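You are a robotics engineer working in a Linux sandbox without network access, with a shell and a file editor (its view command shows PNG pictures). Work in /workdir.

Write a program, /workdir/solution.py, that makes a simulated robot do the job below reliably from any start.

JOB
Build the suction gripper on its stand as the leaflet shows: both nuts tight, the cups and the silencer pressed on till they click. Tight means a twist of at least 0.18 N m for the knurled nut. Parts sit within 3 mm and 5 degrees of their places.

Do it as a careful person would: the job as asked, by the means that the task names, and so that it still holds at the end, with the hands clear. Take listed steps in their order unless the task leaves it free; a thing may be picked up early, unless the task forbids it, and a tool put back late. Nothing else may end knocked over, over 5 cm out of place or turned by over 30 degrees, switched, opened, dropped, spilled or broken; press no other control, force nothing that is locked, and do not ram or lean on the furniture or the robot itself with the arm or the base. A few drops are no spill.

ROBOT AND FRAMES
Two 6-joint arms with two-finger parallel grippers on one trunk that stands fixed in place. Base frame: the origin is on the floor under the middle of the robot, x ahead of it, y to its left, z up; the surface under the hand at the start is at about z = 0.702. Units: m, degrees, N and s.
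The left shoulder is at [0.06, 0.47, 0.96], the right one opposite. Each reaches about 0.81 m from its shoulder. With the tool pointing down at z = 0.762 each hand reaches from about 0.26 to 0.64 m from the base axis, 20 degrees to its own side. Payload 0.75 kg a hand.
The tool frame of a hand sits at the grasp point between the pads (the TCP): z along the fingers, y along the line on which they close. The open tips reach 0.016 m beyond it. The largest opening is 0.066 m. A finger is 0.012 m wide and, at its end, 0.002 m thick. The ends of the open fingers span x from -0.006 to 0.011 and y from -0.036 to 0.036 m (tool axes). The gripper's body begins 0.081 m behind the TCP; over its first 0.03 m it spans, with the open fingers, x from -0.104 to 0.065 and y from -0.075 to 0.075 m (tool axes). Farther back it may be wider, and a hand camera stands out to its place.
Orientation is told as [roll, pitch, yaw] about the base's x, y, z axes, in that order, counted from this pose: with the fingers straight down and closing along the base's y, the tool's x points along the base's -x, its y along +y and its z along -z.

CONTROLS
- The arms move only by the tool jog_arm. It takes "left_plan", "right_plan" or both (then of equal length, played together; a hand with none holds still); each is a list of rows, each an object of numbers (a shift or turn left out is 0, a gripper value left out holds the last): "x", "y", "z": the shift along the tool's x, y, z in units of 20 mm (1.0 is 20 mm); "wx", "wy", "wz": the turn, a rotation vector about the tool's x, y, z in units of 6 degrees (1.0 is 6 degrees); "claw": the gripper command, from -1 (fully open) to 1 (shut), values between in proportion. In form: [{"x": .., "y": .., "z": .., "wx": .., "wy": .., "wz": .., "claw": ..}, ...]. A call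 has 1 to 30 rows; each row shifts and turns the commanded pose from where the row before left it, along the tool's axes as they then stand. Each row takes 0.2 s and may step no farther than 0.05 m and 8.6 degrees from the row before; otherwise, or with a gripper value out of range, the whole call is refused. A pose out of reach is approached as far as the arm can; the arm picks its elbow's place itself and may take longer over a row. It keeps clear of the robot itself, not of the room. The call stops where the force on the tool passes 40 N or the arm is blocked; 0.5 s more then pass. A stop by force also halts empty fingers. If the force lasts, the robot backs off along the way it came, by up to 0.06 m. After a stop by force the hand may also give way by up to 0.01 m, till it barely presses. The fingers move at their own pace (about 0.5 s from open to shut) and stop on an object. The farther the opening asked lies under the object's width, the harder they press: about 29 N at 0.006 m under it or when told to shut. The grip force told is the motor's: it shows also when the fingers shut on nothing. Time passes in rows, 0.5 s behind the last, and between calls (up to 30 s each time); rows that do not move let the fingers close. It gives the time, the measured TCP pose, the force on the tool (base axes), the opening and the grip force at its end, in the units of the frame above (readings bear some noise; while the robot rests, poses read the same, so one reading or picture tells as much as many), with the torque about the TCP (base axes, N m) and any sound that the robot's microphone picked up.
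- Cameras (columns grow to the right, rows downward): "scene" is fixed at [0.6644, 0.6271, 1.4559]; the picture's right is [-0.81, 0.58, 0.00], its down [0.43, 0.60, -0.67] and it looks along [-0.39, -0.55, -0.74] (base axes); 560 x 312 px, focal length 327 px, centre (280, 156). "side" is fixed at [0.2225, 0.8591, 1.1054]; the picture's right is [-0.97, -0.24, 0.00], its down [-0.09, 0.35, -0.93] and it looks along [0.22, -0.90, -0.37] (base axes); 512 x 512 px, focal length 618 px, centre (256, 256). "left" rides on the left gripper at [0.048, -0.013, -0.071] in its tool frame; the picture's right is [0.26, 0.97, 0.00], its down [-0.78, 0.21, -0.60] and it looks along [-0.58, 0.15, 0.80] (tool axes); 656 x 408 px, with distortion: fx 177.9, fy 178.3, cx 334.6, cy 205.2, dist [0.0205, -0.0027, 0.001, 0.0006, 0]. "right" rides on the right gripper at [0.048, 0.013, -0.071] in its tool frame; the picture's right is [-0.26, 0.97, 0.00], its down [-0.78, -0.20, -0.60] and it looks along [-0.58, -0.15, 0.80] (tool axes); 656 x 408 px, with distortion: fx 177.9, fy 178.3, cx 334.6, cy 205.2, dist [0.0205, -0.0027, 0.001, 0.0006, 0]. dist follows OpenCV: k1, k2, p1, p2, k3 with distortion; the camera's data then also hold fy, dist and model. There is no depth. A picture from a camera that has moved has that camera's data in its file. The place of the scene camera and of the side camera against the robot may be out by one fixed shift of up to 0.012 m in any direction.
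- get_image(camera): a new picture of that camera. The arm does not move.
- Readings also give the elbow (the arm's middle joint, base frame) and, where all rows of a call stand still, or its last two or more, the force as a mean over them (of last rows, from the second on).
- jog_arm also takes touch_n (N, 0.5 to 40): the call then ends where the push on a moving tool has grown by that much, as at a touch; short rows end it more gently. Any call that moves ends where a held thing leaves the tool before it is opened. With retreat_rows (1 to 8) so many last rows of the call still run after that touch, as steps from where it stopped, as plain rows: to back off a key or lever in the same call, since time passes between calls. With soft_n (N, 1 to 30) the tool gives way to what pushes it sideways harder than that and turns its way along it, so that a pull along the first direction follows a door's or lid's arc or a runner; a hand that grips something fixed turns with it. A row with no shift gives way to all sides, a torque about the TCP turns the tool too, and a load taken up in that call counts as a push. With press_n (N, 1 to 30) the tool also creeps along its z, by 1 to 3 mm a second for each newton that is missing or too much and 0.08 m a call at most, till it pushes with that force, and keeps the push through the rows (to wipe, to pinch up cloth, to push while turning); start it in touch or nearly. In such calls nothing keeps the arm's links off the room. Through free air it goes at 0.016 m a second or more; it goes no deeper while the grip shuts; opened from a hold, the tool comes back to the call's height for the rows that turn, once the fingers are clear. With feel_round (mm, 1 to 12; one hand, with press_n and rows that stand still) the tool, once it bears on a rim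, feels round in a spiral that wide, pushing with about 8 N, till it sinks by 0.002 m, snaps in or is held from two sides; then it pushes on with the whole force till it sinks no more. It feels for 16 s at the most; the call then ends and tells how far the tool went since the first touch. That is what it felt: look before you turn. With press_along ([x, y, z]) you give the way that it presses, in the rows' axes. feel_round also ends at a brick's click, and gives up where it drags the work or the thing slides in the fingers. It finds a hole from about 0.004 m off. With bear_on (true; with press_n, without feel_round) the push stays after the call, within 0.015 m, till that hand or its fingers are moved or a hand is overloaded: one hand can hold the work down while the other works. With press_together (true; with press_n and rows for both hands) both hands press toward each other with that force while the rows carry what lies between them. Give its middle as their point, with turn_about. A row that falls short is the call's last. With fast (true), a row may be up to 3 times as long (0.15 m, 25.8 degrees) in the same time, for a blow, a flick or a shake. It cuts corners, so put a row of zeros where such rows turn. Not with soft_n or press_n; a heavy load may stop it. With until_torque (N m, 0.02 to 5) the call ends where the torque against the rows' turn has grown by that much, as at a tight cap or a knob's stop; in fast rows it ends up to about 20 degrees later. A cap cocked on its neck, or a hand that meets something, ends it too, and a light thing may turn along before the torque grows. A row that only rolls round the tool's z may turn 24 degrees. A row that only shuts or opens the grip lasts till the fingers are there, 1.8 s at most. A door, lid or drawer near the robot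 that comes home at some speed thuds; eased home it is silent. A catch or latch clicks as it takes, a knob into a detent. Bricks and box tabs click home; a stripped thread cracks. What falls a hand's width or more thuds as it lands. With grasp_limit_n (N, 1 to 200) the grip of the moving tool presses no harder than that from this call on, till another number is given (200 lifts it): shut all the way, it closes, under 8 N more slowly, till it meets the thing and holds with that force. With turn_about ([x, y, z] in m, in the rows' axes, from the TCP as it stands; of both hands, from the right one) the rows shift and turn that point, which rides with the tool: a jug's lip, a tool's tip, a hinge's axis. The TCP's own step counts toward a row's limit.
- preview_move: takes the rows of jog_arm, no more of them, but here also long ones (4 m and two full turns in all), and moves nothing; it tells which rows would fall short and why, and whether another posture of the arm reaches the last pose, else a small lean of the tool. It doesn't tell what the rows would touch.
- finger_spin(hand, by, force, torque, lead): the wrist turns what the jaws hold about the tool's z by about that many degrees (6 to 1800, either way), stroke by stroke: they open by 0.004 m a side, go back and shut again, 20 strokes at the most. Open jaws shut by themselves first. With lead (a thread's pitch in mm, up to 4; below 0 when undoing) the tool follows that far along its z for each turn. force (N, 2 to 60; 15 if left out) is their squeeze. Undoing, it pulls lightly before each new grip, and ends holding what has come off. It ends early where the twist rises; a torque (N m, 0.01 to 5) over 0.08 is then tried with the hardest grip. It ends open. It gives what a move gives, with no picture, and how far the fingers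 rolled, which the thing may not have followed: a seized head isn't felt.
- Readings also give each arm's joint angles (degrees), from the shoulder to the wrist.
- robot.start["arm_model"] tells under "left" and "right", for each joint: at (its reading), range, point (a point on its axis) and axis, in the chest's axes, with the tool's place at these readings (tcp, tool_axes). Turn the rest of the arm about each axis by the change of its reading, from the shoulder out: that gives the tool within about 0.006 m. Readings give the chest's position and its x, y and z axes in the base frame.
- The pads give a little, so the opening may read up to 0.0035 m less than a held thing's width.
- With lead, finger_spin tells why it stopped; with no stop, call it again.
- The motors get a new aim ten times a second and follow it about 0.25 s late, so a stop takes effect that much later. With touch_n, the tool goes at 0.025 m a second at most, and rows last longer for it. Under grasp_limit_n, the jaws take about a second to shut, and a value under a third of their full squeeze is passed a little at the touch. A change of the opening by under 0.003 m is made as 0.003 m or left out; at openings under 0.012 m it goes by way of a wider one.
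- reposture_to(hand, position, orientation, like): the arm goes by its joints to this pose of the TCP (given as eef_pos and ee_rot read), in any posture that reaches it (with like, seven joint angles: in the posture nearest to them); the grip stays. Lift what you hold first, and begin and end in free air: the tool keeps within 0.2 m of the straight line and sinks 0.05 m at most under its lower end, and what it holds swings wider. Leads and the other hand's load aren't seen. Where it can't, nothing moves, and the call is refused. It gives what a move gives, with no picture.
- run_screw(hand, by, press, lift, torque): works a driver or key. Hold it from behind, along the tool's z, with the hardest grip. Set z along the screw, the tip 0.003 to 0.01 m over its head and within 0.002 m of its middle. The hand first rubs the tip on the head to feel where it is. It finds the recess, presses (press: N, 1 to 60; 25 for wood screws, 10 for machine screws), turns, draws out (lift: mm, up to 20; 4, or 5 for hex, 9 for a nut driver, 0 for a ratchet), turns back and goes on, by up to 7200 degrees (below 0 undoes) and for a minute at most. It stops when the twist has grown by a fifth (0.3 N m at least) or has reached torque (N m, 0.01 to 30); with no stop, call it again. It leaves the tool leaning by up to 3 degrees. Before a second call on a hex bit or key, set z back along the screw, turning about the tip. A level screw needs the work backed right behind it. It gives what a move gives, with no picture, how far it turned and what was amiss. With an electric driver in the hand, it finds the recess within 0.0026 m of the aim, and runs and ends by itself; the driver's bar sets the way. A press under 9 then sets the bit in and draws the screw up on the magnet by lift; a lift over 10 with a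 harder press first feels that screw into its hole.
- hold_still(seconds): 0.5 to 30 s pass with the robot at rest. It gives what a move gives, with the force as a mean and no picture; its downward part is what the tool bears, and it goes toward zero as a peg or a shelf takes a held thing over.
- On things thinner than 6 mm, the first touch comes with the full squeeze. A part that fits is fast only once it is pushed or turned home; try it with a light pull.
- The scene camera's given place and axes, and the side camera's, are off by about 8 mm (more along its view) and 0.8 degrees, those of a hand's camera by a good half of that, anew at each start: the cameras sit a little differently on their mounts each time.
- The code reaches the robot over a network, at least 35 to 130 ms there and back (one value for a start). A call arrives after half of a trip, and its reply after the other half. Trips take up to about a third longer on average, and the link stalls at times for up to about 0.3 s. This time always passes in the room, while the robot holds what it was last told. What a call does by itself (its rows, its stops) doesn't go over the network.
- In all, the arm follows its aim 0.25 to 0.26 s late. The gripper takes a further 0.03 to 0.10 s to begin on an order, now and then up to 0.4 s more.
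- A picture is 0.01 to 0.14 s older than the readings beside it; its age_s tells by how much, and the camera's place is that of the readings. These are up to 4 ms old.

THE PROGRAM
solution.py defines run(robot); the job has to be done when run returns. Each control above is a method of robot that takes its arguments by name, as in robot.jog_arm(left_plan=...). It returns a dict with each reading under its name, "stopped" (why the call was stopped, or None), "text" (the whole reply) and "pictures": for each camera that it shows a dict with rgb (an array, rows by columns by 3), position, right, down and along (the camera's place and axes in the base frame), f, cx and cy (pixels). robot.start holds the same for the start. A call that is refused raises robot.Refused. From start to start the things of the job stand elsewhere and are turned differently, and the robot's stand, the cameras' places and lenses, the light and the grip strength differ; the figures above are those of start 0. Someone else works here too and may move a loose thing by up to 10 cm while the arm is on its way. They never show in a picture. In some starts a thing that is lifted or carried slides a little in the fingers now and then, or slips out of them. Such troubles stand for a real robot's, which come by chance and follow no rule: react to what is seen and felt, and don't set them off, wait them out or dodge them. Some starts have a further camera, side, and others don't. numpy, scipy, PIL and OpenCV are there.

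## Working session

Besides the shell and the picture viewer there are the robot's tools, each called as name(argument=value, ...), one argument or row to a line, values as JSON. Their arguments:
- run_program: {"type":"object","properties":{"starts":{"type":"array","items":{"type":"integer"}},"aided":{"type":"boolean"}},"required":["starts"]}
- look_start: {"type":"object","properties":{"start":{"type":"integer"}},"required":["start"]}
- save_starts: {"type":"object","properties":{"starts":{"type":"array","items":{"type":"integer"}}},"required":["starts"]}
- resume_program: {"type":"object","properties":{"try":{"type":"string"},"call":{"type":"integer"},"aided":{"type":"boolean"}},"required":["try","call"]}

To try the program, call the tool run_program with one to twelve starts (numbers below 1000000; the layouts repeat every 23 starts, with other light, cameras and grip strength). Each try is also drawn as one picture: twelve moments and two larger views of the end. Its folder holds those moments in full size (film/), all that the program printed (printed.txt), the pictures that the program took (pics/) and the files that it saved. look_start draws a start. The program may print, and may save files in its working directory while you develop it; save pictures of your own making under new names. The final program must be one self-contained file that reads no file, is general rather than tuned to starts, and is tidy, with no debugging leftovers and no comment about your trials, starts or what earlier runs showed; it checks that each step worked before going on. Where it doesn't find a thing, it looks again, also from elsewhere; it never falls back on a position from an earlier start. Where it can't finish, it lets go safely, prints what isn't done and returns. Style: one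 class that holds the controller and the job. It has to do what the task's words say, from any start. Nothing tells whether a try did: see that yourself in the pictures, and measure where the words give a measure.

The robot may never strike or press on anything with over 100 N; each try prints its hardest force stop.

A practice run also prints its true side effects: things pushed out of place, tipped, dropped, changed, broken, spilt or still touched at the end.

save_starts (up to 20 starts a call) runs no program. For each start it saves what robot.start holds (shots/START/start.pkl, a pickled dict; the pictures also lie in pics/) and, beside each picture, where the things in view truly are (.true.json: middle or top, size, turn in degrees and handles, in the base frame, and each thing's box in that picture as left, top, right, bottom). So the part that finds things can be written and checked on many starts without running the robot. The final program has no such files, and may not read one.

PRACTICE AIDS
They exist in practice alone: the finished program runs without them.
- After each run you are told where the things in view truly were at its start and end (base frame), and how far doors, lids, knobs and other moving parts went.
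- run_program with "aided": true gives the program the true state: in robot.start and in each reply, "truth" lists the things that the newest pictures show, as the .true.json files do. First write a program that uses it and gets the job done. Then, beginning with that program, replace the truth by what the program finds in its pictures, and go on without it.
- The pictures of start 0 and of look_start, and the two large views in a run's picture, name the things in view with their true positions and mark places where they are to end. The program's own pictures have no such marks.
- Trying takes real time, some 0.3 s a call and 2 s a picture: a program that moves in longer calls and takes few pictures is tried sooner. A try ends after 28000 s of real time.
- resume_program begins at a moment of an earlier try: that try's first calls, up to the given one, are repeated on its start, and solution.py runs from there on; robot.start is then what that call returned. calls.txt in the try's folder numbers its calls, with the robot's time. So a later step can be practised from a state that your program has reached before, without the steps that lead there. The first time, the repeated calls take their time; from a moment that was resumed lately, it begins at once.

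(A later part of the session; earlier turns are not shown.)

```bash
cd /workdir; cat src/l_job.py src/k_mount.py
```

```text
    # ------------------------------------------------------------ the job

    def small_parts(self):
        return [thing for thing in self.of(*GRASPS) if thing.kind not in PLATES and not thing.lost]

    def set_aside(self, thing):
        seat = next(seat for seat in self.seats if seat.kind == thing.kind and seat.thing is None)
        return self.carry(thing, seat, aside=True)

    def meets(self, thing, rooms):
        return clearance(thing.T[None], part_points(thing.shape, np.eye(4)), rooms, floor=0)[0] < 0

    def in_the_way(self, seat):
        """The loose parts that lie on a plate that is to be lifted, or that the manifold would hit or shut in."""
        rooms = [(room_over(plate.shape), plate.T) for plate in self.of(seat.kind) if plate.kind in PLATES and not plate.lost]
        blockers = [thing for thing in self.small_parts() if self.meets(thing, rooms)]
        for thing in self.small_parts() if seat.kind == 'manifold' else ():
            stack = [(STACK, self.stand.T)]
            if clearance(thing.T[None], np.zeros((1, 4)), stack, 0.2, floor=0)[0] < 0.2:
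                now, later = (min(self.take_costs(arm, thing, self.obstacles(thing) + more, 1).min() for arm in self.arms)
                              for more in ([], stack))
                blockers += [thing] * bool(self.meets(thing, stack) or later > min(now + 3, 12))
        return sorted(blockers, key=lambda thing: -self.middle(thing)[2])

    def hindrances(self, thing):
        """The loose parts that lie so near a part that they may keep the fingers off it."""
        rim = part_points(thing.shape, np.eye(4))
        gaps = [(clearance(self.where(thing)[None], rim, [(other.shape, other.T)], 0.06, floor=0)[0], other)
                for other in self.small_parts() if other is not thing and other.holder is None]
        return [other for gap, other in sorted(gaps, key=lambda pair: pair[0]) if gap < 0.05]

    def advance(self, seat):
        """Does the next thing that brings a part to a seat."""
        if seat.thing:
            return self.screw(seat)
        for arm in self.arms:
            if arm.held:
                fit_for_seat = arm.held.kind == seat.kind and arm.held.unseen < 2
                return self.carry(arm.held, seat) if fit_for_seat else self.set_aside(arm.held)
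        if any(self.set_aside(thing) for thing in self.in_the_way(seat)):
            return
        parts = sorted(self.of(seat.kind), key=lambda thing: thing.lost)
        if parts[0].lost:
            return self.seek(parts[0])
        parts = [thing for thing in parts if not thing.lost]
        if len(parts) > 1:
            parts.sort(key=lambda thing: self.route(thing, seat, direct=True) + thing.failures)
        for self.current in parts:
            if self.carry(self.current, seat):
                return
        if not any(self.set_aside(other) for thing in parts for other in self.hindrances(thing)):
            raise RuntimeError('no grasp was found')

    def back_off(self):
        """After a setback: frees the fingers unless they carry a part, and lifts the hand."""
        for arm in self.arms:
            if not arm.parked:
                if arm.held is None:
                    self.grip(arm, max(arm.width, arm.ajar))
                    self.line(arm, self.tool(arm) @ frame(None, (0, 0, -0.02)), 0.012, free=False)
                self.rise(arm, float(np.clip(TABLE + 0.14 - self.tool(arm)[2, 3], 0.01, 0.05)))

    def fill(self, seat):
        """Goes on, through a limited number of legs and setbacks, till a seat has its part."""
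        for _ in range(MOST_TRIES):
            if self.reply['time_s'] > self.deadline:
                raise RuntimeError(f'the time ran out ({self.trouble})')
            try:
                self.current = None
                self.advance(seat)
            except (RuntimeError, self.robot.Refused) as trouble:
                print('  SETBACK', trouble, self.sounds())  #DEV
                self.trouble = trouble
                if self.current:
                    self.current.failures += 1
                self.back_off()
            if seat.done:
                return
        raise RuntimeError(f'too many tries ({self.trouble})')

    def survey(self):
        views = self.take_bearings() + self.sweep()
        self.review(views, [])
        self.take_stock([view for view in views if view.T[2, 3] < TABLE + 0.33], list(SHAPES))
        self.floor = TABLE + 0.025

    def withdraw(self):
        """Puts down what the hands still hold and takes them clear of the work."""
        for arm in self.arms:
            for _ in range(3):
                try:
                    if arm.held:
                        arm.held.unseen += 1
                        self.set_aside(arm.held)
                    self.park(arm)
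                    break
                except (RuntimeError, self.robot.Refused):
                    self.back_off()

    def build(self):
        """Does the leaflet's steps in their order, and says what is left if one cannot be done."""
        try:
            self.survey()
            for seat in self.seats:
                self.fill(seat)
        except (RuntimeError, self.robot.Refused) as trouble:
            print(f'Stopped: {trouble}. Not done:', ', '.join(seat.kind for seat in self.seats if not seat.done))
        self.withdraw()

    # ------------------------------------------------------------ fitting

    def gap(self, arm, seat):
        """The shift and turn by which the held part is off its seat."""
        return difference(self.where(arm.held), self.seat_pose(seat))

    def over(self, arm, seat, height, aside=(0, 0)):
        """The tool pose that holds the part so high over its seat."""
        return shifted(self.seat_pose(seat), (*aside, height)) @ inverse(arm.held.T)

    def levers(self, arm):
        """Joint steps for the held part's foot: sideways by the wrist, which does not stick; down; and to push down."""
        J = jacobian(arm.shoulder, arm.q + arm.offset, self.where(arm.held)[:3, 3])
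        weights = 1 / np.array([0.3 * MM, 0.3 * MM, 1, 2 * DEG, 2 * DEG, (0.4 if arm.held.kind in PLATES else 5) * DEG])
        wrist = np.r_[np.zeros((3, 2)), (np.linalg.pinv(J[:, 3:] * weights[:, None]) * weights)[:, :2]]
        down, lift = -np.linalg.solve(J, np.eye(6)[2]), J[2] @ wrist
        return Record(side=wrist + np.outer(down, lift), down=down, push=-J[2] / STIFFNESS, rising=unit(lift + 1e-6))

    def lower(self, arm, seat, height, aside=(0, 0)):
        """Lowers the held part to a height over its seat and a little more, checking by the readings."""
        q = self.correction(arm, self.over(arm, seat, height - 1.5 * MM, aside), self.where(arm.held)[:3, 3])
        self.follow(arm, [q], 0.005, free=False)
        for _ in range(3):
            above = self.gap(arm, seat)[2] - height
            if above < 0.6 * MM:
                break
            self.nudge(arm, self.levers(arm).down * min(above + 1.5 * MM, 4 * MM))

    def rub(self, arm, seat, reach):
        """Sets the held part on its mate and, pressing lightly, sweeps it to and fro till past the middle."""
        slow = self.levers(arm).rising
        self.lower(arm, seat, seat.entry, -slow * reach)
        lever, start, fast = self.levers(arm), self.gap(arm, seat), slow[::-1] * (1, -1)
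        print('   landed', start * SC - np.eye(6)[2] * seat.entry * 1e3, 'slow', slow, self.reply[arm.name + '_wrist_force'])  #DEV
        if start[2] > seat.entry - 2.5 * MM:
            along = np.arange(min(start[:2] @ slow, -0.7 * reach), reach, max(0.25 * MM, (reach - start[:2] @ slow) / 28))
            across = (reach + 0.5 * MM) * np.sin(np.arange(len(along)) * np.pi / 2)
            places = np.outer(along, slow) + np.outer(across, fast) - start[:2]
            self.jog(arm, arm.command + places @ lever.side.T + np.outer(np.linspace(0.5, 2, len(along)), lever.down) * MM)

    def sounds(self):
        return [line for line in self.reply['text'].split('\n') if not line.startswith(('left', 'right', 'chest', 'time', 'stops so far', 'taken')) and line]

    def sink(self, arm, depth):
        """Takes the side load off the held part and aims it so much lower."""
        step = self.levers(arm).down * depth
        aim = arm.q + arm.sag + np.sign(step) * DEAD_BAND * (0, 1, 1, 0, 0, 0) + step
        return self.nudge(arm, aim - arm.command)

    def enter(self, arm, seat):
        """Brings the held part over its seat and feels it in."""
        clear = seat.entry + (0.019 if seat.kind == 'keeper' else 0.008)
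        deep = {'nut': 2.2 * MM, 'keeper': 6 * MM}.get(seat.kind, 4.5 * MM)
        self.travel(arm, self.over(arm, seat, clear + 0.015), 0.02)
        self.see_held(arm)
        for attempt in range(6):
            self.settle(arm, self.over(arm, seat, clear), 3 * MM, 0.008)
            if seat.kind in CUPS and not self.squashed(arm):
                self.grip(arm, 0, grasp_limit_n=200)
            self.see_held(arm)
            print('   hover', self.gap(arm, seat) * SC, 'w %.1f' % (arm.width * 1e3))  #DEV
            self.rub(arm, seat, (2.0 + 0.4 * attempt) * MM)
            print('   RUB', seat.kind, attempt, self.gap(arm, seat) * SC - np.eye(6)[2] * seat.entry * 1e3, self.reply[arm.name + '_wrist_force'])  #DEV
            self.sink(arm, 6 * MM)
            for _ in range(3):
                self.look(arm)
                gap = self.gap(arm, seat)
                print('   pushed', self.gap(arm, seat) * SC - np.eye(6)[2] * seat.entry * 1e3, self.reply[arm.name + '_wrist_force'], self.sounds())  #DEV
                if self.snapped or (seat.entry - gap[2] > deep and norm(gap[:2]) < 3.5 * MM):
                    return
                if seat.entry - gap[2] < 1.2 * MM or norm(gap[:2]) > 3.5 * MM:
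                    break
                lever = self.levers(arm)
                self.nudge(arm, lever.down * 3 * MM - lever.side @ gap[:2])
            self.ease(arm)
            self.rise(arm, clear - gap[2], 0.006)
        raise RuntimeError('a part did not go in')

    def pushing(self, arm, force):
        """The joint commands at which the held part is pushed down with a force."""
        give = self.levers(arm).push * force
        return np.minimum(arm.q + arm.sag + give + np.clip(give, -DEAD_BAND, DEAD_BAND), HIGHEST + 0.8 * DEG)

    def withstands_pull(self, arm):
        height = self.tool(arm)[2, 3]
        self.nudge(arm, self.pushing(arm, -6.5) - arm.command)
        print('   pull', (self.tool(arm)[2, 3] - height) * 1e3, self.reply[arm.name + '_wrist_force'], self.sounds())  #DEV
        return self.tool(arm)[2, 3] - height < 3 * MM

    def press(self, arm, seat):
        """Pushes the held part home, rocking it and pushing harder till it clicks or is found to be fast."""
        rocking = np.array([(np.cos(turn), np.sin(turn)) for turn in np.arange(7) * np.pi / 3] + [(0, 0)])
        for pushes in (((14, 1), (16, 2), (19, 3)), ((14, 2), (19, 2), (23, 3.5))):
            self.lower(arm, seat, 3 * MM)
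            for force, radius in pushes:
                gap, side, rest = self.gap(arm, seat), self.levers(arm).side, arm.q + arm.sag
                if self.snapped or norm(gap[:2]) > 5 * MM or gap[2] < -4 * MM:
                    break
                aim = self.pushing(arm, force) - side @ gap[:2]
                self.jog(arm, [*steps_between(arm.shoulder, arm.command, aim, 0.005), *(aim + rocking @ side.T * radius * MM),
                               *steps_between(arm.shoulder, aim, rest, 0.012)])
                print('   press', force, radius, self.gap(arm, seat) * SC, self.reply[arm.name + '_wrist_force'], self.sounds())  #DEV
            if not self.snapped:
                self.look(arm)
                self.snapped = self.gap(arm, seat)[2] < 3 * MM and self.withstands_pull(arm)
            if self.snapped:
                return
        self.rise(arm, seat.entry + 0.01, 0.005)
        raise RuntimeError('a part did not click')

    def ease(self, arm):
        """Takes the push off a hand."""
        self.nudge(arm, arm.q + arm.sag - arm.command, 0.008)

    def mount(self, arm, seat):
        """Fits the held part on its seat, lets go and checks that it sits there."""
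        self.snapped = False
        self.enter(arm, seat)
        if seat.kind == 'nut':
            pose = shifted(self.seat_pose(seat), UP * (THREAD - 1.5 * MM))
            self.orbit(arm, pose, inverse(arm.held.T), 0, -45 * DEG)
            seat.proud = THREAD
        elif seat.kind in (*CUPS, 'silencer'):
            self.press(arm, seat)
        else:
            for _ in range(2):
                self.lower(arm, seat, 0)
                self.look(arm)
                print('   home', self.gap(arm, seat) * SC, self.reply[arm.name + '_wrist_force'], self.sounds())  #DEV
                if self.gap(arm, seat)[2] < 2.5 * MM:
                    break
        self.ease(arm)
        thing = self.let_go(arm)
        pose = shifted(self.seat_pose(seat), UP * seat.proud)
        if not (self.inspect(arm, thing, pose) or self.snapped):
            raise RuntimeError('a part does not sit at its place')
        thing.seat, seat.thing, seat.done = seat, thing, seat.kind != 'nut'
        self.reset(thing, pose, flat(0.7, 0.5, 0.5), self.stand)

    def offset_seen(self, views, thing, pose, leave=2.5):
        """How far views show a part off a pose that it should have, or None where they do not show it."""
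        found = fit_views(views, thing.shape, pose, spread(np.array([0.4, 0.4, leave]), 1), self.bodies(thing))
        print('  CHECK', thing.kind, 'q %.2f' % found.quality, difference(found.T, pose) * SC)  #DEV
        return found.T[:3, 3] - pose[:3, 3] if found.quality > 0.3 else None

    def inspect(self, arm, thing, pose):
        """Whether pictures show a part at a pose."""
        views = [self.look(arm)]
        for attempt in range(3):
            if attempt:
                centre = apply(pose, thing.shape.centre)
                views += self.glance(centre, 0.06, [UP, *[unit(view.T[:3, 3] - centre) for view in views]], [arm])
            offset = self.offset_seen(views[-2:], thing, pose)
            if offset is not None and norm(offset) < 2.5 * MM:
                return True
        return False

    # ------------------------------------------------------------ screwing

    def window(self, arm, seat, grasp):
        """The turns about a nut, clockwise in steps of 15 degrees, through which a grasp can go in one stroke."""
        pose = self.seat_pose(seat)
        costs = self.grasp_costs(arm, 'nut', pose[None], [grasp], self.obstacles(seat.thing), 1)[0, 0, :24]
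        q, runs = self.joints(arm, pose @ SYMMETRIES['nut'][:24] @ grasp.T), [[]]
        for first in range(24):
            run = []
            for k in range(first, first - 14, -1):
                if costs[k] > 9 or (run and np.abs(q[k] - q[k + 1]).max() > JERK):
                    break
                run.append(k)
                runs.append(list(run))
        merits = [4 * np.log(len(run) - 1) - 0.5 * costs[run].max() - 0.6 * grasp.cost if len(run) > 2 else -np.inf for run in runs]
        return Record(arm=arm, grasp=grasp, turns=np.array(runs[np.argmax(merits)]) * 15 * DEG, merit=max(merits))

    def orbit(self, arm, pose, grasp, first, last, sink=0.0, **options):
        """Takes the tool round a nut's axis from one turn to another, sinking so far on the way."""
        speed = 3 if options.get('fast') else 1
        shares = np.linspace(0, 1, int(abs(last - first) / (7.6 * DEG * speed)) + 2)[1:]
        poses = pose @ frame(spin(2, first + (last - first) * shares), np.outer(shares, -UP * sink)) @ grasp
        return self.jog(arm, self.commands(arm, self.joints(arm, poses), 0.03 * speed, 8.4 * DEG * speed)[0], **options)

    def stroke(self, way, seat, angle, **options):
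        """Grips a nut afresh and turns it, in the middle of the window; tells whether the twist stopped the hand."""
        arm, angle = way.arm, min(angle, np.ptp(way.turns))
        first = way.turns.mean() + angle / 2
        if abs(first - way.now) > 3 * DEG:
            self.orbit(arm, self.where(seat.thing), way.grasp.T, way.now, first)
        if way.turned - way.seen > 2 * np.pi:
            offset, way.seen = self.offset_seen([self.look(arm)], seat.thing, self.where(seat.thing), 1.5), way.turned
            seat.proud += 0 if offset is None else offset[2] / 2
        pose = self.where(seat.thing)
        self.settle(arm, pose @ frame(spin(2, first)) @ way.grasp.T, 1.6 * MM, 0.006)
        self.grip(arm, 0, grasp_limit_n=200)
        start, width = self.tool(arm), arm.width
        stopped = not self.orbit(arm, pose, way.grasp.T, first, first - angle, min(PITCH * angle / np.pi, seat.proud), **options)
        turned = np.mod(-rotvec(self.tool(arm)[:3, :3] @ start[:3, :3].T)[2] + 0.5, 2 * np.pi) - 0.5
        print('   stroke %.0f/%.0f h %.1f w %.1f %.1f' % (turned / DEG, angle / DEG, seat.proud * 1e3, width * 1e3, arm.width * 1e3), options, (self.tool(arm) - pose @ frame(spin(2, first - turned)) @ way.grasp.T)[:3, 3] * 1e3, self.reply[arm.name + '_moment'][2], (self.reply['stopped'] or '')[8:48], true_nut(self, seat), self.sounds()[bool(stopped):])  #DEV
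        self.grip(arm, arm.ajar)
        if abs(width - way.grasp.width) > 4 * MM:
            raise RuntimeError('the fingers missed a nut')
        way.now, way.turned = first - turned, way.turned + turned
        seat.proud = max(seat.proud - PITCH * turned / (2 * np.pi), 0)
        return stopped

    def tighten(self, way, seat):
        """Turns a nut till the fingers slip on it; tells whether it then withstands more than the twist asked for."""
        for _ in range(5):
            self.stroke(way, seat, SHORT_STROKE)
        tight = self.stroke(way, seat, SHORT_STROKE, until_torque=TIGHT)
        self.stroke(way, seat, SHORT_STROKE)
        return tight

    def screw(self, seat):
        """Runs a nut down its stud in long strokes, and tightens it."""
        way = max((self.window(arm, seat, grasp) for arm in self.arms for grasp in TURNING_GRASPS),
                  key=lambda way: way.merit - 0.3 * way.arm.parked)
        if len(way.turns) < 3:
            raise RuntimeError('there is no room to turn a nut')
        arm, way.now, way.turned, way.seen, stalls = way.arm, way.turns[0], 0.0, 0.0, 0
        print('   window', arm.name, np.ptp(way.turns) / DEG, way.grasp.cost, self.reply[arm.name + '_grip_force'])  #DEV
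        arm.ajar = way.grasp.width + 14 * MM
        self.grip(arm, arm.ajar)
        self.travel(arm, self.where(seat.thing) @ frame(spin(2, way.now)) @ way.grasp.T @ frame(None, (0, 0, -0.03)))
        self.look(arm)
        while not seat.done and stalls < 5 and way.turned < 9 * 2 * np.pi:
            if self.stroke(way, seat, 2 * np.pi, until_torque=SEATED):
                stalls += 1
                seat.done = seat.proud < 2 * MM and self.tighten(way, seat)
        probe(self, way, seat)  #DEV
        self.line(arm, self.tool(arm) @ frame(None, (0, 0, -0.045)), 0.012, free=False)
        if not seat.done:
            raise RuntimeError('a nut did not get tight')
        seat.proud = 0.0
```

```bash
cd /workdir; cat src/j_handle.py src/i_plan.py src/g_move.py
```

```text
    # ------------------------------------------------------------ taking and putting down

    def opening(self, T, width, thing):
        """The widest of a few openings at which the fingers have room round a part."""
        openings = np.minimum(width + np.array([16, 12, 8]) * MM, WIDEST)
        gaps = np.array([clearance(T[None], hand_points(opening), self.obstacles(thing))[0] for opening in openings])
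        return openings[np.argmax(gaps >= min(3 * MM, gaps.max() - 0.3 * MM))]

    def confirm(self, arm, thing):
        """Checks in a new picture that a loose part is where it is thought to be."""
        view = self.look(arm)
        self.doubt(thing, flat(1, 0.5, 1) if thing.kind in PLATES else spread(1, 2))
        return self.track(view, thing)

    def take(self, leg):
        """Grasps a part and lifts it."""
        arm, thing, grasp = leg.arm, leg.thing, leg.grasp
        thing.origin = thing.T = thing.T @ leg.start

        def at(back):
            T = thing.T @ grasp.T
            return twist(np.r_[0, 0, 0, UP * leg.skew], apply(T, grasp.pinch)) @ T @ frame(None, (0, 0, -back))

        arm.ajar = self.opening(at(0), grasp.width + 6 * MM * bool(leg.skew), thing)
        self.grip(arm, arm.ajar)
        self.travel(arm, at(0.045))
        seen = self.confirm(arm, thing)
        if seen:
            self.settle(arm, at(0.026), 3 * MM)
            seen = self.confirm(arm, thing) or self.confirm(arm, thing)
        if not seen:
            thing.sure = False
            raise RuntimeError('a part is not where it was')
        self.settle(arm, at(0.024), 2.5 * MM)
        self.settle(arm, at(0), pace=0.006)
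        miss = inverse(self.tool(arm)) @ at(0)
        self.grip(arm, 0, grasp_limit_n=CUP_GRIP if thing.kind in CUPS else 200)
        self.jog(arm, [arm.command] * 2)
        print('  shut', thing.kind, 'miss', difference(miss, np.eye(4)) * SC, 'w %.1f' % (arm.width * 1e3), self.reply[arm.name + '_grip_force'])  #DEV
        thing.sure = False
        if not (0.4 * grasp.width if thing.kind in CUPS else grasp.width - 4.5 * MM) < arm.width < grasp.width + 2 * MM:
            raise RuntimeError('a grasp missed')
        slip = np.r_[apply(miss, grasp.pinch) - grasp.pinch, rotvec(miss[:3, :3])] * (1, 0, 1, 0, 1, 0)
        arm.held, thing.holder, thing.grasp, thing.unseen = thing, arm, grasp, 0
        self.reset(thing, twist(slip, grasp.pinch) @ inverse(grasp.T), spread(np.array([1, 0.25, 1]), np.array([0.7, 3, 0.7])))
        self.rise(arm, 0.024, 0.006)
        self.rise(arm, 0.026)
        self.see_held(arm)

    def see_held(self, arm):
        """Finds in a new picture how the part sits in the fingers; a setback if that has changed much."""
        thing, before = arm.held, arm.held.T
        view = self.look(arm)
        view = view if view.held else self.look(arm)
        for angle in np.radians([20, -20, 40, -40, 60, -60, 85, -85]):
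            if not view.held:
                thing.T = twist(np.eye(6)[4] * angle, thing.grasp.pinch) @ before
                view.held = self.track(view, thing)
        if not view.held:
            thing.T, thing.unseen = before, thing.unseen + 1
            raise RuntimeError('the part in the hand is not seen as it should be')
        if norm(apply(thing.T, thing.shape.centre) - apply(before, thing.shape.centre)) > 6 * MM or thing.T[:3, 2] @ before[:3, 2] < 0.985:
            raise RuntimeError('a part has moved in the fingers')

    def let_go(self, arm):
        """Opens the fingers a little and draws them back."""
        thing = self.drop(arm)
        self.grip(arm, self.opening(self.tool(arm), thing.grasp.width, thing))
        self.line(arm, self.tool(arm) @ frame(None, (0, 0, -0.045)), 0.012, free=False)
        return thing

    def put_down(self, arm, goal):
        thing = arm.held
        self.travel(arm, shifted(goal, UP * 0.04) @ inverse(thing.T), 0.02)
        if not thing.unseen:
            self.see_held(arm)
        self.line(arm, shifted(goal, UP * 0.008) @ inverse(thing.T), 0.012)
        self.look(arm)
        self.line(arm, shifted(goal, -UP * 0.0015) @ inverse(thing.T), 0.003, free=False)
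        print('  put', thing.kind, difference(self.where(thing), goal) * SC)  #DEV
        self.let_go(arm)
        thing.failures += 0.2
        thing.sure = self.confirm(arm, thing) and (thing.kind in PLATES or thing.T[2, 2] > 0.99)

    def carry(self, thing, seat, aside=False):
        """Takes a part one leg nearer to a seat, or with aside out of the way; tells whether there was a way."""
        if not thing.sure and thing.holder is None:
            self.seek(thing)
        leg = self.route(thing, seat, aside)
        if np.isinf(leg.cost):
            return False
        if thing.holder is None:
            self.take(leg)
            leg = self.route(thing, seat, aside)
            if np.isinf(leg.cost):
                raise RuntimeError('there is no place for the part as it is held')
        thing.T = thing.T @ inverse(leg.turn)
        if leg.goal is None:
            self.mount(leg.arm, seat)
        else:
            self.put_down(leg.arm, leg.goal)
        return True

    # ------------------------------------------------------------ planning

    def grasp_costs(self, arm, kind, poses, grasps, bodies, lenient=0):
        """What it costs an arm to hold a part, for each of its poses, grasps and symmetries; lenient cuts the margins."""
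        T = poses[:, None, None] @ SYMMETRIES[kind] @ np.array([grasp.T for grasp in grasps])[:, None]
        costs = np.full(T.shape[:3], np.inf)
        at = np.array(np.nonzero((T[..., 2, 2] < (-0.4 if lenient else -0.49)) & (np.abs(T[..., 2, 1]) < 0.6)))
        tools = T[tuple(at)]
        behind = tools @ frame(None, (0, 0, -0.045))
        room = np.min([leeway(self.joints(arm, P)) for P in (tools, behind, shifted(tools, UP * 0.055))], axis=0)
        room -= 0 if lenient else 0.7 * DEG
        widths = np.array([grasp.width for grasp in grasps])[at[1]]
        for width in np.unique(widths):
            keep, gaps = np.flatnonzero((widths == width) & (room > 0)), 0.02
            for P, opening in ((tools, width + 8 * MM), (tools, width - 2 * MM), (behind, width + 8 * MM)):
                if len(keep):
                    gaps = np.minimum(gaps, clearance(P[keep], hand_points(opening), bodies, 0.012) + 1.5 * MM * lenient)
                    keep, gaps = keep[gaps > 0], gaps[gaps > 0]
            tilts = np.arccos(np.clip(-tools[keep, 2, 2], -1, 1))
            costs[tuple(at[:, keep])] = 4 * MM / (gaps + MM) + 24 * (room[keep] / DEG + 1) ** -1.5 + tilts ** 2 + tilts ** 6
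        return costs

    def seat_costs(self, arm, seat, grasps, bodies, lenient=0):
        """The same at a seat, for each grasp and symmetry; a nut needs room to be turned."""
        pose = self.seat_pose(seat)
        costs = self.grasp_costs(arm, seat.kind, pose[None], grasps, bodies, lenient)[0]
        if seat.kind == 'nut':
            q = self.joints(arm, pose @ SYMMETRIES['nut'] @ np.array([grasp.T for grasp in grasps])[:, None]).reshape(-1, 2, 24, 6)
            costs = np.where(np.abs(q - np.roll(q, 1, axis=2)).max(3) < JERK, costs.reshape(-1, 2, 24), np.inf)
            costs = np.max([np.roll(costs, k, axis=2) for k in range(4)], axis=0).reshape(-1, 48)
        return costs + np.array([[grasp.cost] for grasp in grasps])

    def take_costs(self, arm, thing, bodies, lenient=0):
        """The same for a loose part; one that lies may also be taken askew, since it turns as the fingers shut."""
        pose = shifted(thing.T, UP * max(TABLE - apply(thing.T, thing.shape.points)[:, 2].min(), 0))
        skews = SKEWS if abs(pose[2, 2]) < 0.3 and thing.kind not in RINGS else SKEWS[:1]
        poses = np.array([twist(np.r_[0, 0, 0, UP * skew], self.middle(thing)) @ pose for skew in skews])
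        costs = self.grasp_costs(arm, thing.kind, poses, GRASPS[thing.kind], bodies, lenient)
        return np.hstack([cost + 7 * bool(skew) for cost, skew in zip(costs, skews)]) + [[grasp.toll] for grasp in GRASPS[thing.kind]]

    def stopovers(self, thing):
        """Free places and steady ways in which a part can be put down to be taken anew."""
        s, (x, y) = thing.shape, self.stand.T[:2, 3]
        bodies = self.obstacles(thing) + [(ROOM_OVER_STAND, self.stand.T)]
        spots = np.array([(x + ahead, side, TABLE + 0.008) for ahead in np.arange(-0.17, 0.12, 0.02)
                          for side in np.arange(-0.42, 0.43, 0.02)])
        if thing.kind in PLATES:
            poses = np.array([resting(s, R, spot) for spot in spots[np.abs(spots[:, 1]) < 0.25] for R in directions((0,), 1)])
            poses = (poses[:, None] @ np.array([twist(np.r_[0, 0, 0, UP * k * 15 * DEG], s.centre) for k in range(24)])).reshape(-1, 4, 4)
            corners = apply(poses, s.blocks[0].corners)
            poses = poses[self.on_table(corners.reshape(-1, 3), 0.02).reshape(-1, 8).all(1)]
            gaps = clearance(poses, part_points(s, np.eye(4)), bodies[:-1], floor=0)
            return poses[gaps > min(0.012, max(0.004, gaps.max() - 0.004))]
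        spots = spots[self.on_table(spots, -0.03)]
        gaps = clearance(frame(None, spots), np.zeros((1, 4)), bodies, 0.06, floor=0)
        merits = np.minimum(gaps, 0.205 - x + spots[:, 0]) - 0.08 * np.abs(spots[:, 1] - y / 2)
        chosen = []
        for k in np.argsort(-merits):
            if len(chosen) < 8 and gaps[k] > s.radius + 5 * MM and all(norm(spots[k] - spot) > 0.065 for spot in chosen):
                chosen.append(spots[k])
        turns = directions((LYING_TILTS[thing.kind],), 12) + directions((0,), 1)
        return np.array([resting(s, R, spot) for spot in chosen for R in turns]).reshape(-1, 4, 4)

    def route(self, thing, seat, aside=False, direct=False, lenient=0):
        """The cheapest way to get a part to a seat, by way of the table if need be (or, with aside, for sure).

        Gives the cost, and the first leg's arm, grasp, pose of taking and pose of leaving (None for the seat)."""
        kind, grasps, bodies, held = thing.kind, GRASPS[thing.kind], self.obstacles(thing), thing.holder is not None
        noise = lambda costs: costs + self.rng.random(costs.shape) * min(thing.failures, 3)
        if held:
            arms, first = [thing.holder], [Record(**{**vars(thing.grasp), 'T': inverse(thing.T)})]
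            takes = np.zeros((1, 1, 1))
        else:
            arms, first = self.arms, grasps
            takes = noise(np.array([self.take_costs(arm, thing, bodies, lenient) for arm in arms]))
        ends = noise(np.array([self.seat_costs(arm, seat, first, bodies, held + lenient) for arm in arms]))
        totals = takes.min(2) + ends.min(2) + (np.inf if aside else 0)
        a, g = np.unravel_index(totals.argmin(), totals.shape)
        best = Record(cost=totals[a, g], goal=None, turn=SYMMETRIES[kind][ends[a, g].argmin()])
        if direct:
            return min(best.cost, 8 + takes.min())
        stops = self.stopovers(thing) if best.cost > (12 if held else 7) and np.isfinite(takes).any() else []
        if held and lenient > 1:
            stops = np.array([*stops, thing.origin])
        if len(stops):
            lying = np.abs(stops[:, 2, 2]) < 0.5
            unsteady = 2.0 * lying * (kind in (*RINGS, 'stem')) + 2.0 * ~lying * (kind == 'silencer')
            later = bodies + [(STACK, self.stand.T)] * aside
            holds = np.array([self.grasp_costs(arm, kind, stops, grasps, later, lenient) for arm in self.arms])
            legs = holds.min(3) + [grasp.toll for grasp in grasps]
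            finals = np.array([self.seat_costs(arm, seat, grasps, bodies, lenient).min(1) for arm in self.arms])
            rest = 3 + unsteady + (legs + finals[:, None]).min((0, 2))
            rest = np.minimum(rest, 3 + unsteady + (legs + (legs + rest[:, None]).min(1)[:, None]).min((0, 2)))
            rest = np.minimum(rest, 60.0) if aside or held else rest
            holds = noise(self.grasp_costs(arms[0], kind, stops, first, bodies, 1 + lenient)[None] if held else holds)
            totals = takes.min(2)[:, None] + holds.min(3) + rest[:, None]
            if totals.min() < best.cost:
                a, p, g = np.unravel_index(totals.argmin(), totals.shape)
                best = Record(cost=totals.min(), goal=stops[p], turn=SYMMETRIES[kind][holds[a, p, g].argmin()])
        if np.isinf(best.cost) and lenient < 2:
            return self.route(thing, seat, aside, lenient=lenient + 1)
        skew, start = divmod(takes[a, g].argmin(), len(SYMMETRIES[kind]))
        best.thing, best.arm, best.grasp, best.start, best.skew = thing, arms[a], first[g], SYMMETRIES[kind][start], SKEWS[skew]
        print('  route' + '!' * lenient, kind, 'held' if held else self.middle(thing) * 1e3, '%.1f' % best.cost, best.arm.name, 'skew %.0f' % (best.skew / DEG), 'endwise' if best.grasp.toll == 4 else 'toll %.1f' % best.grasp.toll, 'beta %.0f h %.0f' % (np.arctan2(best.grasp.T[:2, 2] @ -best.grasp.T[:2, 0] if held else best.grasp.T[0, 2], -best.grasp.T[2, 2]) / DEG, apply(best.grasp.T, best.grasp.pinch)[2] * 1e3), 'seat' if best.goal is None else (best.goal[:3, 3] * 1e3, best.goal[:3, 2]))  #DEV
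        return best

    def load(self, arm):
        """The points of a hand and of what it holds."""
        held = [part_points(arm.held.shape, arm.held.T)] if arm.held else []
        return np.vstack([hand_points(arm.width), *held])

    def park(self, arm):
        if not arm.parked:
            self.swing(arm, pointing((0.28, arm.side * 0.45, 0.98)))
            arm.parked = True

    def travel(self, arm, goal, pace=0.03):
        """Parks the other arm and takes this one's tool to a pose."""
        self.park(self.arms[arm is self.arms[0]])
        arm.parked = False
        self.swing(arm, goal, pace)

    def swing(self, arm, goal, pace=0.03):
        """Goes to a pose by the joints, lifting the arm at the shoulder as far as the way needs it."""
        ends = np.array([arm.q, self.joints(arm, goal)])
        bodies, points, best = self.obstacles(arm.held), self.load(arm), None
        for lifts in sorted(product((0, 3, 6, 10, 15, 22), repeat=2), key=sum):
            stops = np.array([ends[0], *(ends - np.outer(np.radians(lifts), np.eye(6)[1])), ends[1]])
            counts = np.abs(np.diff(stops, axis=0)) @ (1, 1, 0.7, 0.4, 0.4, 0.2) / (2 * DEG)
            path = np.vstack([np.linspace(a, b, int(n) + 2) for a, b, n in zip(stops, stops[1:], counts)])
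            poses = linkage(arm.shoulder, path + arm.offset + arm.play).T
            gaps, places = clearance(poses, points, bodies, floor=self.floor), poses[:, :3, 3]
            wanted = np.minimum.reduce([gaps[k] - MM + 0.2 * norm(places - places[k]) for k in (0, -1)])
            short = (np.minimum(wanted, 0.018) - gaps).max()
            if best is None or short < best[0] - MM / 2:
                best = short, stops
            if short <= 0:
                break
        if best[0] > 0: print('    SHORT path %.0f' % (best[0] * 1e3))  #DEV
        self.follow(arm, [q for q, before in zip(best[1][1:], best[1]) if np.abs(q - before).max() > 0], pace)

    def settle(self, arm, goal, within=1.2 * MM, pace=0.012):
        """Moves the tool straight to a pose, and corrects by the readings what the soft joints leave."""
        for _ in range(4):
            miss = difference(goal, self.tool(arm))
            if norm(miss[:3]) < within and norm(miss[3:]) < 2 * DEG:
                break
            self.line(arm, goal, pace)

    def rise(self, arm, height, pace=0.012):
        return self.line(arm, shifted(self.tool(arm), UP * height), pace, free=False)
```

```bash
cd /workdir; cat src/f_control.py
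```

```text
class GripperBuilder:
    """Tracks both arms and all parts from the hand cameras, and builds the gripper."""

    def __init__(self, robot):
        self.robot, self.cov, self.rng, self.floor = robot, np.zeros((0, 0)), np.random.default_rng(0), TABLE + 0.08
        self.arms = [self.make_arm(name, side) for name, side in (('left', 1), ('right', -1))]
        self.seats = [Record(kind=kind, offset=frame(None, np.array(place) * MM), entry=entry * MM, thing=None,
                             proud=0.0, done=False)
                      for kind, place, entry in STEPS]
        self.things = [Record(kind=kind, shape=SHAPES[kind], T=np.eye(4), holder=None, seat=None, lost=True,
                              sure=False, failures=0, slots=self.allot(spread(5, 5)))
                       for kind in (*FIXTURES, *(seat.kind for seat in self.seats))]
        self.stand, self.leaflet, self.manifold = (self.of(kind)[0] for kind in ('stand', 'leaflet', 'manifold'))
        self.current, self.trouble, self.snapped = None, None, False
        self.deadline = robot.start['time_s'] + MOST_SECONDS
        self.read(robot.start)
        for arm in self.arms:
            arm.command = arm.q.copy()
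            arm.nominal = arm.mount = inverse(arm.reading) @ camera_pose(robot.start['pictures'][arm.name])

    # ------------------------------------------------------------ what is known, and how well

    def allot(self, cov):
        """Gives six new places in the joint covariance of arms, cameras and things."""
        slots = len(self.cov) + np.arange(6)
        self.cov = np.pad(self.cov, (0, 6))
        self.cov[np.ix_(slots, slots)] = cov
        return slots

    def make_arm(self, name, side):
        start = self.robot.start
        return Record(name=name, side=side, held=None, q=None, claw=-1.0, ajar=WIDEST, parked=False,
                      offset=np.zeros(6), play=np.zeros(6), sag=np.zeros(6),
                      shoulder=np.add(start['chest position'], start['arm_model'][name]['point'][1]),
                      offset_slots=self.allot(np.diag(np.radians([1.2, 0.6, 0.6, 2.5, 2.0, 3.5]) ** 2)),
                      play_slots=self.allot(PLAY), mount_slots=self.allot(spread(4, 0.4)))

    def read(self, reply):
        self.reply = reply
        self.hear(reply)
        for arm in self.arms:
            roll, pitch, yaw = np.radians(reply[arm.name + '_ee_rot'])
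            R = spin(2, yaw) @ spin(1, pitch) @ spin(0, roll) @ DOWNWARD
            arm.width = reply[arm.name + '_grip_width']
            self.note(arm, frame(R, reply[arm.name + '_eef_pos']))

    def hear(self, reply):
        self.snapped |= any(line.startswith('heard') and ('snap' in line or 'click' in line)
                            for line in reply['text'].split('\n'))
        return reply

    def note(self, arm, reading):
        """Takes in a reading of a tool's pose; the farther the arm went, the less its play is known."""
        q = joint_angles(arm.shoulder, reading)
        keep = 1.0 if arm.q is None else np.exp(-norm(q - arm.q) / (40 * DEG))
        arm.q, arm.reading, arm.play = q, reading, arm.play * keep
        self.cov[arm.play_slots] *= keep
        self.cov[:, arm.play_slots] *= keep
        self.cov[np.ix_(arm.play_slots, arm.play_slots)] += PLAY * (1 - keep ** 2)

    def tool(self, arm):
        """Where the tool truly is."""
        return linkage(arm.shoulder, arm.q + arm.offset + arm.play).T

    def joints(self, arm, T):
        """The joint readings at which the tool is truly at a pose."""
        return joint_angles(arm.shoulder, T) - arm.offset - arm.play

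    def of(self, *kinds):
        """The things of some kinds that are not yet built in."""
        return [thing for thing in self.things if thing.kind in kinds and thing.seat is None]

    def seat_pose(self, seat):
        if seat.kind != 'manifold' and self.manifold.seat:
            return self.manifold.T @ seat.offset
        return self.stand.T @ self.seats[0].offset @ (np.eye(4) if seat.kind == 'manifold' else seat.offset)

    def where(self, thing):
        if thing.seat and thing is not self.manifold:
            return shifted(self.seat_pose(thing.seat), UP * thing.seat.proud)
        return thing.T if thing.holder is None else self.tool(thing.holder) @ thing.T

    def squashed(self, arm):
        return arm.held.kind in CUPS and arm.width < arm.held.grasp.width - 4 * MM

    def drawn(self, thing):
        """A thing's pose, with the squash that a cup gets between the fingers."""
        if thing.holder is None or not self.squashed(thing.holder):
            return self.where(thing)
        squash = thing.holder.width / (thing.grasp.width - 1.7 * MM)
        return self.tool(thing.holder) @ np.diag([1, squash, 1, 1]) @ thing.T

    def middle(self, thing):
        return apply(self.where(thing), thing.shape.centre)

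    def bodies(self, *but):
        return [(t.shape, self.where(t)) for t in self.things if not t.lost and all(t is not b for b in but)]

    def obstacles(self, *but):
        return self.bodies(*but) + [(SHAPES['robot'], np.eye(4))]

    def doubt(self, thing, cov):
        self.cov[np.ix_(thing.slots, thing.slots)] += cov

    def reset(self, thing, T, cov, parent=None):
        """Starts a thing's estimate afresh, tied to that of a parent if it sits on one."""
        thing.T, thing.lost = T, False
        self.cov[thing.slots] = self.cov[:, thing.slots] = 0
        if parent is not None:
            carry = lever(np.eye(3), self.middle(thing) - self.middle(parent))
            self.cov[thing.slots] = carry @ self.cov[parent.slots]
            self.cov[:, thing.slots] = self.cov[:, parent.slots] @ carry.T
        self.doubt(thing, cov)

    def sensitivity(self, arm, thing, centre):
        """How each error moves a thing (or with None, the fingers) against an arm's camera."""
        H, tool = np.zeros((6, len(self.cov))), self.tool(arm)
        H[:, arm.mount_slots] = -lever(tool[:3, :3], centre - apply(tool, arm.mount[:3, 3]))
        if thing is not None:
            H[:, thing.slots] = lever(np.eye(3) if thing.holder is None else self.tool(thing.holder)[:3, :3], np.zeros(3))
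            for carrier, sign in ((arm, -1), (thing.holder, 1)):
                if carrier is not None:
                    J = sign * jacobian(carrier.shoulder, carrier.q + carrier.offset, centre)
                    H[:, carrier.offset_slots] += J
                    H[:, carrier.play_slots] += J
        return H

    def absorb(self, H, prior, found):
        """Spreads what a fit has found over everything that is estimated."""
        gain = self.cov @ H.T @ np.linalg.inv(prior)
        self.cov -= gain @ (prior - found.cov) @ gain.T
        self.cov = (self.cov + self.cov.T) / 2
        change = gain @ found.step
        for arm in self.arms:
            arm.offset += change[arm.offset_slots]
            arm.play += change[arm.play_slots]
            arm.mount = twist(change[arm.mount_slots], arm.mount[:3, 3]) @ arm.mount
        for thing in self.things:
            thing.T = twist(change[thing.slots], apply(thing.T, thing.shape.centre)) @ thing.T

    # ------------------------------------------------------------ looking

    def snap(self, arm, picture=None):
        picture = picture or self.hear(self.robot.get_image(camera=arm.name))['pictures'][arm.name]
        self.note(arm, camera_pose(picture) @ inverse(arm.nominal))
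        view = make_view(picture, None)
        view.arm, view.reading, view.width = arm, arm.reading, arm.width
        return self.aim(view)

    def aim(self, view):
        """Gives a view the best estimate of its camera's pose, for the reading noted last."""
        arm = view.arm
        view.T = self.tool(arm) @ arm.mount
        view.blinds = [(s, inverse(arm.mount) @ T) for s, T in fingers(view.width)]
        return view

    def track(self, view, thing):
        """Fits a thing (the manifold with all that is on it) in a view; if it is there, that improves all estimates."""
        group = [t for t in self.things if t is thing or (thing is self.manifold and t.seat)]
        centre = self.middle(thing)
        H = self.sensitivity(view.arm, thing, centre)
        prior = H @ self.cov @ H.T + spread(0.15, 0.1)
        found = fit(view, [(t.shape, self.drawn(t)) for t in group], self.bodies(*group), centre, prior)
        good = (found.count >= 20 and found.merit > (0.25 if found.share >= 0.62 else 0.45) * found.count
                and found.share >= 0.48 and found.step @ np.linalg.solve(prior + spread(0.2, 0.2), found.step) < 40)
        if found.edges or thing.holder: print('      %s%s %.2f/%d q%.2f' % (thing.kind, '' if good else ' BAD', found.share, found.count, found.merit / max(found.count, 1)), np.round(found.step * SC, 1))  #DEV
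        if good:
            self.absorb(H, prior, found)
            self.aim(view)
        return good

    def calibrate(self, view):
        """Finds how a camera sits on its mount from the fingers in its picture."""
        arm, tool = view.arm, self.tool(view.arm)
        H = self.sensitivity(arm, None, view.T[:3, 3])
        prior = H @ self.cov @ H.T + spread(0.1, 0.05)
        view.blinds = []
        found = fit(view, [(s, tool @ T) for s, T in fingers(arm.width)], [], view.T[:3, 3], prior)
        if found.share > 0.75:
            self.absorb(H, prior, found)
        self.aim(view)
        return found.share > 0.75

    # ------------------------------------------------------------ moving

    def jog(self, arm, commands, **options):
        """Sends joint commands as rows, up to thirty a call; tells whether all of them ran."""
        speed = 3 if options.get('fast') else 1
        commands = [q for a, b in zip([arm.command, *commands], commands)
                    for q in steps_between(arm.shoulder, a, b, 0.048 * speed, 8.4 * DEG * speed)]
        for first in range(0, len(commands), 30):
            path = linkage(arm.shoulder, np.array([arm.command, *commands[first:first + 30]])).T
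            rows = [dict(row_between(A, B), claw=arm.claw) for A, B in zip(path, path[1:])]
            self.read(self.robot.jog_arm(**{arm.name + '_plan': rows}, **options))
            halted = self.reply['stopped'] or 'out of reach' in self.reply['text']
            arm.command = arm.q.copy() if halted else np.array(commands[first:first + 30][-1])
            if arm.held and (arm.width < 5 * MM or 'left the tool' in (self.reply['stopped'] or '')):
                self.drop(arm).lost = True
                raise RuntimeError('a part slipped out of the fingers')
            if halted:
                return False
        return True

    def drop(self, arm):
        """Notes that a hand no longer holds its part, and gives that part."""
        thing, T = arm.held, self.where(arm.held)
        arm.held, thing.holder, thing.sure = None, None, False
        self.reset(thing, T, spread(2.5, 3))
        return thing

    def slack(self, arm):
        """How far each joint's command leads it within its friction."""
        return np.clip(arm.command - arm.q - arm.sag, -DEAD_BAND, DEAD_BAND)

    def commands(self, arm, waypoints, *pace):
        """The rows of joint commands that take the readings through waypoints, and the slack they end with."""
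        here, last, slack, rows = arm.q, arm.command, self.slack(arm), []
        for q in waypoints:
            slack += (np.sign(q - here) * DEAD_BAND - slack) * np.clip(np.abs(q - here) / (0.08 * DEG) - 0.3, 0, 1)
            rows += steps_between(arm.shoulder, last, q + arm.sag + slack, *pace)
            here, last = q, rows[-1]
        return rows, slack

    def follow(self, arm, waypoints, pace=0.04, free=True):
        """Takes the joint readings through waypoints; in free air, learns how far the joints sag."""
        rows, slack = self.commands(arm, waypoints, pace)
        done = self.jog(arm, rows)
        if free:
            if not done:
                raise RuntimeError('the arm was stopped on its way')
            trust = np.where(DEAD_BAND > 0, np.abs(slack) > 0.9 * DEAD_BAND, 0.4)
            arm.sag = np.clip(arm.sag + trust * (arm.command - arm.q - slack - arm.sag), -2.5 * DEG, 2.5 * DEG)
        return done

    def line(self, arm, goal, pace=0.02, free=True):
        """Moves the tool straight to a pose."""
        start = self.tool(arm)
        step = difference(goal, start)
        count = int(max(norm(step[:3]) / min(pace, 0.02), norm(step[3:]) / (7 * DEG))) + 1
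        poses = np.array([twist(step * k / count, start[:3, 3]) @ start for k in range(1, count + 1)])
        return self.follow(arm, self.joints(arm, poses), pace * 2, free)

    def correction(self, arm, goal, point):
        """The joint readings that best bring a point of the tool to a near pose, without turning stiff joints back."""
        motion = goal @ inverse(self.tool(arm))
        weights = 1 / np.array([0.3 * MM, 0.3 * MM, 0.8 * MM, 0.7 * DEG, 0.7 * DEG, 0.5 * DEG])
        miss = weights * np.r_[apply(motion, point) - point, rotvec(motion[:3, :3])]
        J = weights[:, None] * jacobian(arm.shoulder, arm.q + arm.offset, point)
        leaning, options = self.slack(arm)[:3] / DEAD_BAND[:3], []
        for used in product((0, 1), repeat=3):
            step = np.linalg.lstsq(J * (*used, 1, 1, 1), miss, rcond=1e-6)[0]
            options.append((norm(J @ step - miss) ** 2 + (3.5 - 3 * np.sign(step[:3]) * leaning) @ used, step))
        return arm.q + min(options, key=lambda option: option[0])[1]

    def nudge(self, arm, step, pace=0.004):
        """Adds to the joint commands as they stand."""
        return self.jog(arm, steps_between(arm.shoulder, arm.command, arm.command + step, pace))

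    def grip(self, arm, opening, **options):
        arm.claw = float(np.clip(1 - 2 * opening / WIDEST, -1, 1))
        self.jog(arm, [arm.command], **options)
```

```bash
cd /workdir; for s in 0 1 2 4 5 6 7 8 9 11 13 22; do echo "--- $s"; grep -h 'SETBACK\|FAILED\|Traceback\|Error\|== end' runs/021_start$s/log.txt | grep -v '== end' | cut -c1-150 | uniq -c | head -24; grep '== end' runs/021_start$s/log.txt | tail -1; done
```

```text
--- 0
      1   SETBACK a part did not go in []
      1   SETBACK a part has moved in the fingers []
      1 FAILED 11 a part slipped out of the fingers
      2   SETBACK the part in the hand is not seen as it should be []
      1   SETBACK a part has moved in the fingers []
      2   SETBACK the part in the hand is not seen as it should be []
      1 ALL FAILED [11]
== end  call 1234  t 1853  cpu 119
--- 1
      3   SETBACK the part in the hand is not seen as it should be []
      2   SETBACK a part (green) was not found []
      2   SETBACK a part (manifold) was not found []
      1 FAILED 0 the time ran out (a part (manifold) was not found)
      1 ALL FAILED [0]
--- 2
      1   SETBACK a part has moved in the fingers []
      2   SETBACK the part in the hand is not seen as it should be []
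      1   SETBACK a part does not sit at its place []
      1   SETBACK a part (nut) was not found []
      1   SETBACK a part did not go in []
      3   SETBACK the fingers missed a nut []
      1   SETBACK the arm was stopped on its way ['stopped in row 5 (left hand): the force on the tool passed its limit at 40 N (the readings are from after t
      2   SETBACK the arm was stopped on its way ['stopped in row 5 (left hand): the force on the tool passed its limit at 42 N (the readings are from after t
      3   SETBACK a part (nut) was not found []
      1 FAILED 11 the time ran out (a part (nut) was not found)
      1   SETBACK a part did not go in []
      1   SETBACK the part in the hand is not seen as it should be []
      1   SETBACK a part did not go in []
      1 Traceback (most recent call last):
== end  call 1978  t 3069  cpu 267
--- 4
      2   SETBACK the part in the hand is not seen as it should be []
      1 ALL FAILED []
== end  call 1199  t 1876  cpu 104
--- 5
      1   SETBACK a part slipped out of the fingers ['stopped in row 6 (right hand): the held thing left the tool; the commanded pose is now the measured one'
      1   SETBACK a part did not go in []
      1   SETBACK a part is not where it was []
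      1   SETBACK a part (stem) was not found []
      1   SETBACK a part slipped out of the fingers ['stopped in row 30 (right hand): the held thing left the tool; the commanded pose is now the measured one
     16   SETBACK no grasp was found []
      1 FAILED 9 too many tries (no grasp was found)
      1 ALL FAILED [9]
== end  call 789  t 1193  cpu 150
--- 6
      1   SETBACK a part did not click []
      1   SETBACK the part in the hand is not seen as it should be []
      1   SETBACK a part did not go in []
      2   SETBACK the part in the hand is not seen as it should be []
      1 ALL FAILED []
== end  call 1633  t 2291  cpu 120
--- 7
      1   SETBACK the arm was stopped on its way ['stopped in row 3 (right hand): the force on the tool passed its limit at 40 N (the readings are from after 
      1   SETBACK the part in the hand is not seen as it should be []
      1 FAILED 0 a part slipped out of the fingers
      1 ALL FAILED [0]
--- 8
      1   SETBACK a part has moved in the fingers []
      1   SETBACK a part is not where it was []
      1   SETBACK a part slipped out of the fingers ['stopped in row 5 (right hand): the held thing left the tool; the commanded pose is now the measured one'
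      3   SETBACK a part (nut) was not found []
      1   SETBACK a part is not where it was []
      1 FAILED 11 the time ran out (a part is not where it was)
      1   SETBACK a part did not go in []
      1 ALL FAILED [11]
== end  call 1694  t 2752  cpu 269
--- 9
      1   SETBACK a part did not go in []
      2   SETBACK the part in the hand is not seen as it should be []
      1 ALL FAILED []
== end  call 1233  t 2061  cpu 114
--- 11
      1   SETBACK a part did not go in []
      1   SETBACK the arm was stopped on its way ['stopped in row 6 (left hand): the force on the tool passed its limit at 45 N (the readings are from after t
      1   SETBACK the arm was stopped on its way ['stopped in row 1 (right hand): the force on the tool passed its limit at 44 N (the readings are from after 
      1   SETBACK a part is not where it was []
      4   SETBACK the part in the hand is not seen as it should be []
      1 ALL FAILED []
== end  call 1437  t 2257  cpu 122
--- 13
      1   SETBACK a part has moved in the fingers []
      4   SETBACK the part in the hand is not seen as it should be []
      1   SETBACK a part has moved in the fingers []
      2   SETBACK the part in the hand is not seen as it should be []
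      1   SETBACK a part has moved in the fingers []
      2   SETBACK the part in the hand is not seen as it should be []
      1   SETBACK a part is not where it was []
      1   SETBACK a part has moved in the fingers []
      1 ALL FAILED []
== end  call 1319  t 2133  cpu 116
--- 22
      2   SETBACK the part in the hand is not seen as it should be []
      1   SETBACK a part has moved in the fingers []
      3   SETBACK a part did not go in []
      2   SETBACK the part in the hand is not seen as it should be []
      1   SETBACK a part slipped out of the fingers ['heard: thud', 'stopped in row 22 (right hand): the held thing left the tool; the commanded pose is now t
      2   SETBACK the part in the hand is not seen as it should be []
      1 ALL FAILED []
== end  call 1877  t 2794  cpu 146
```

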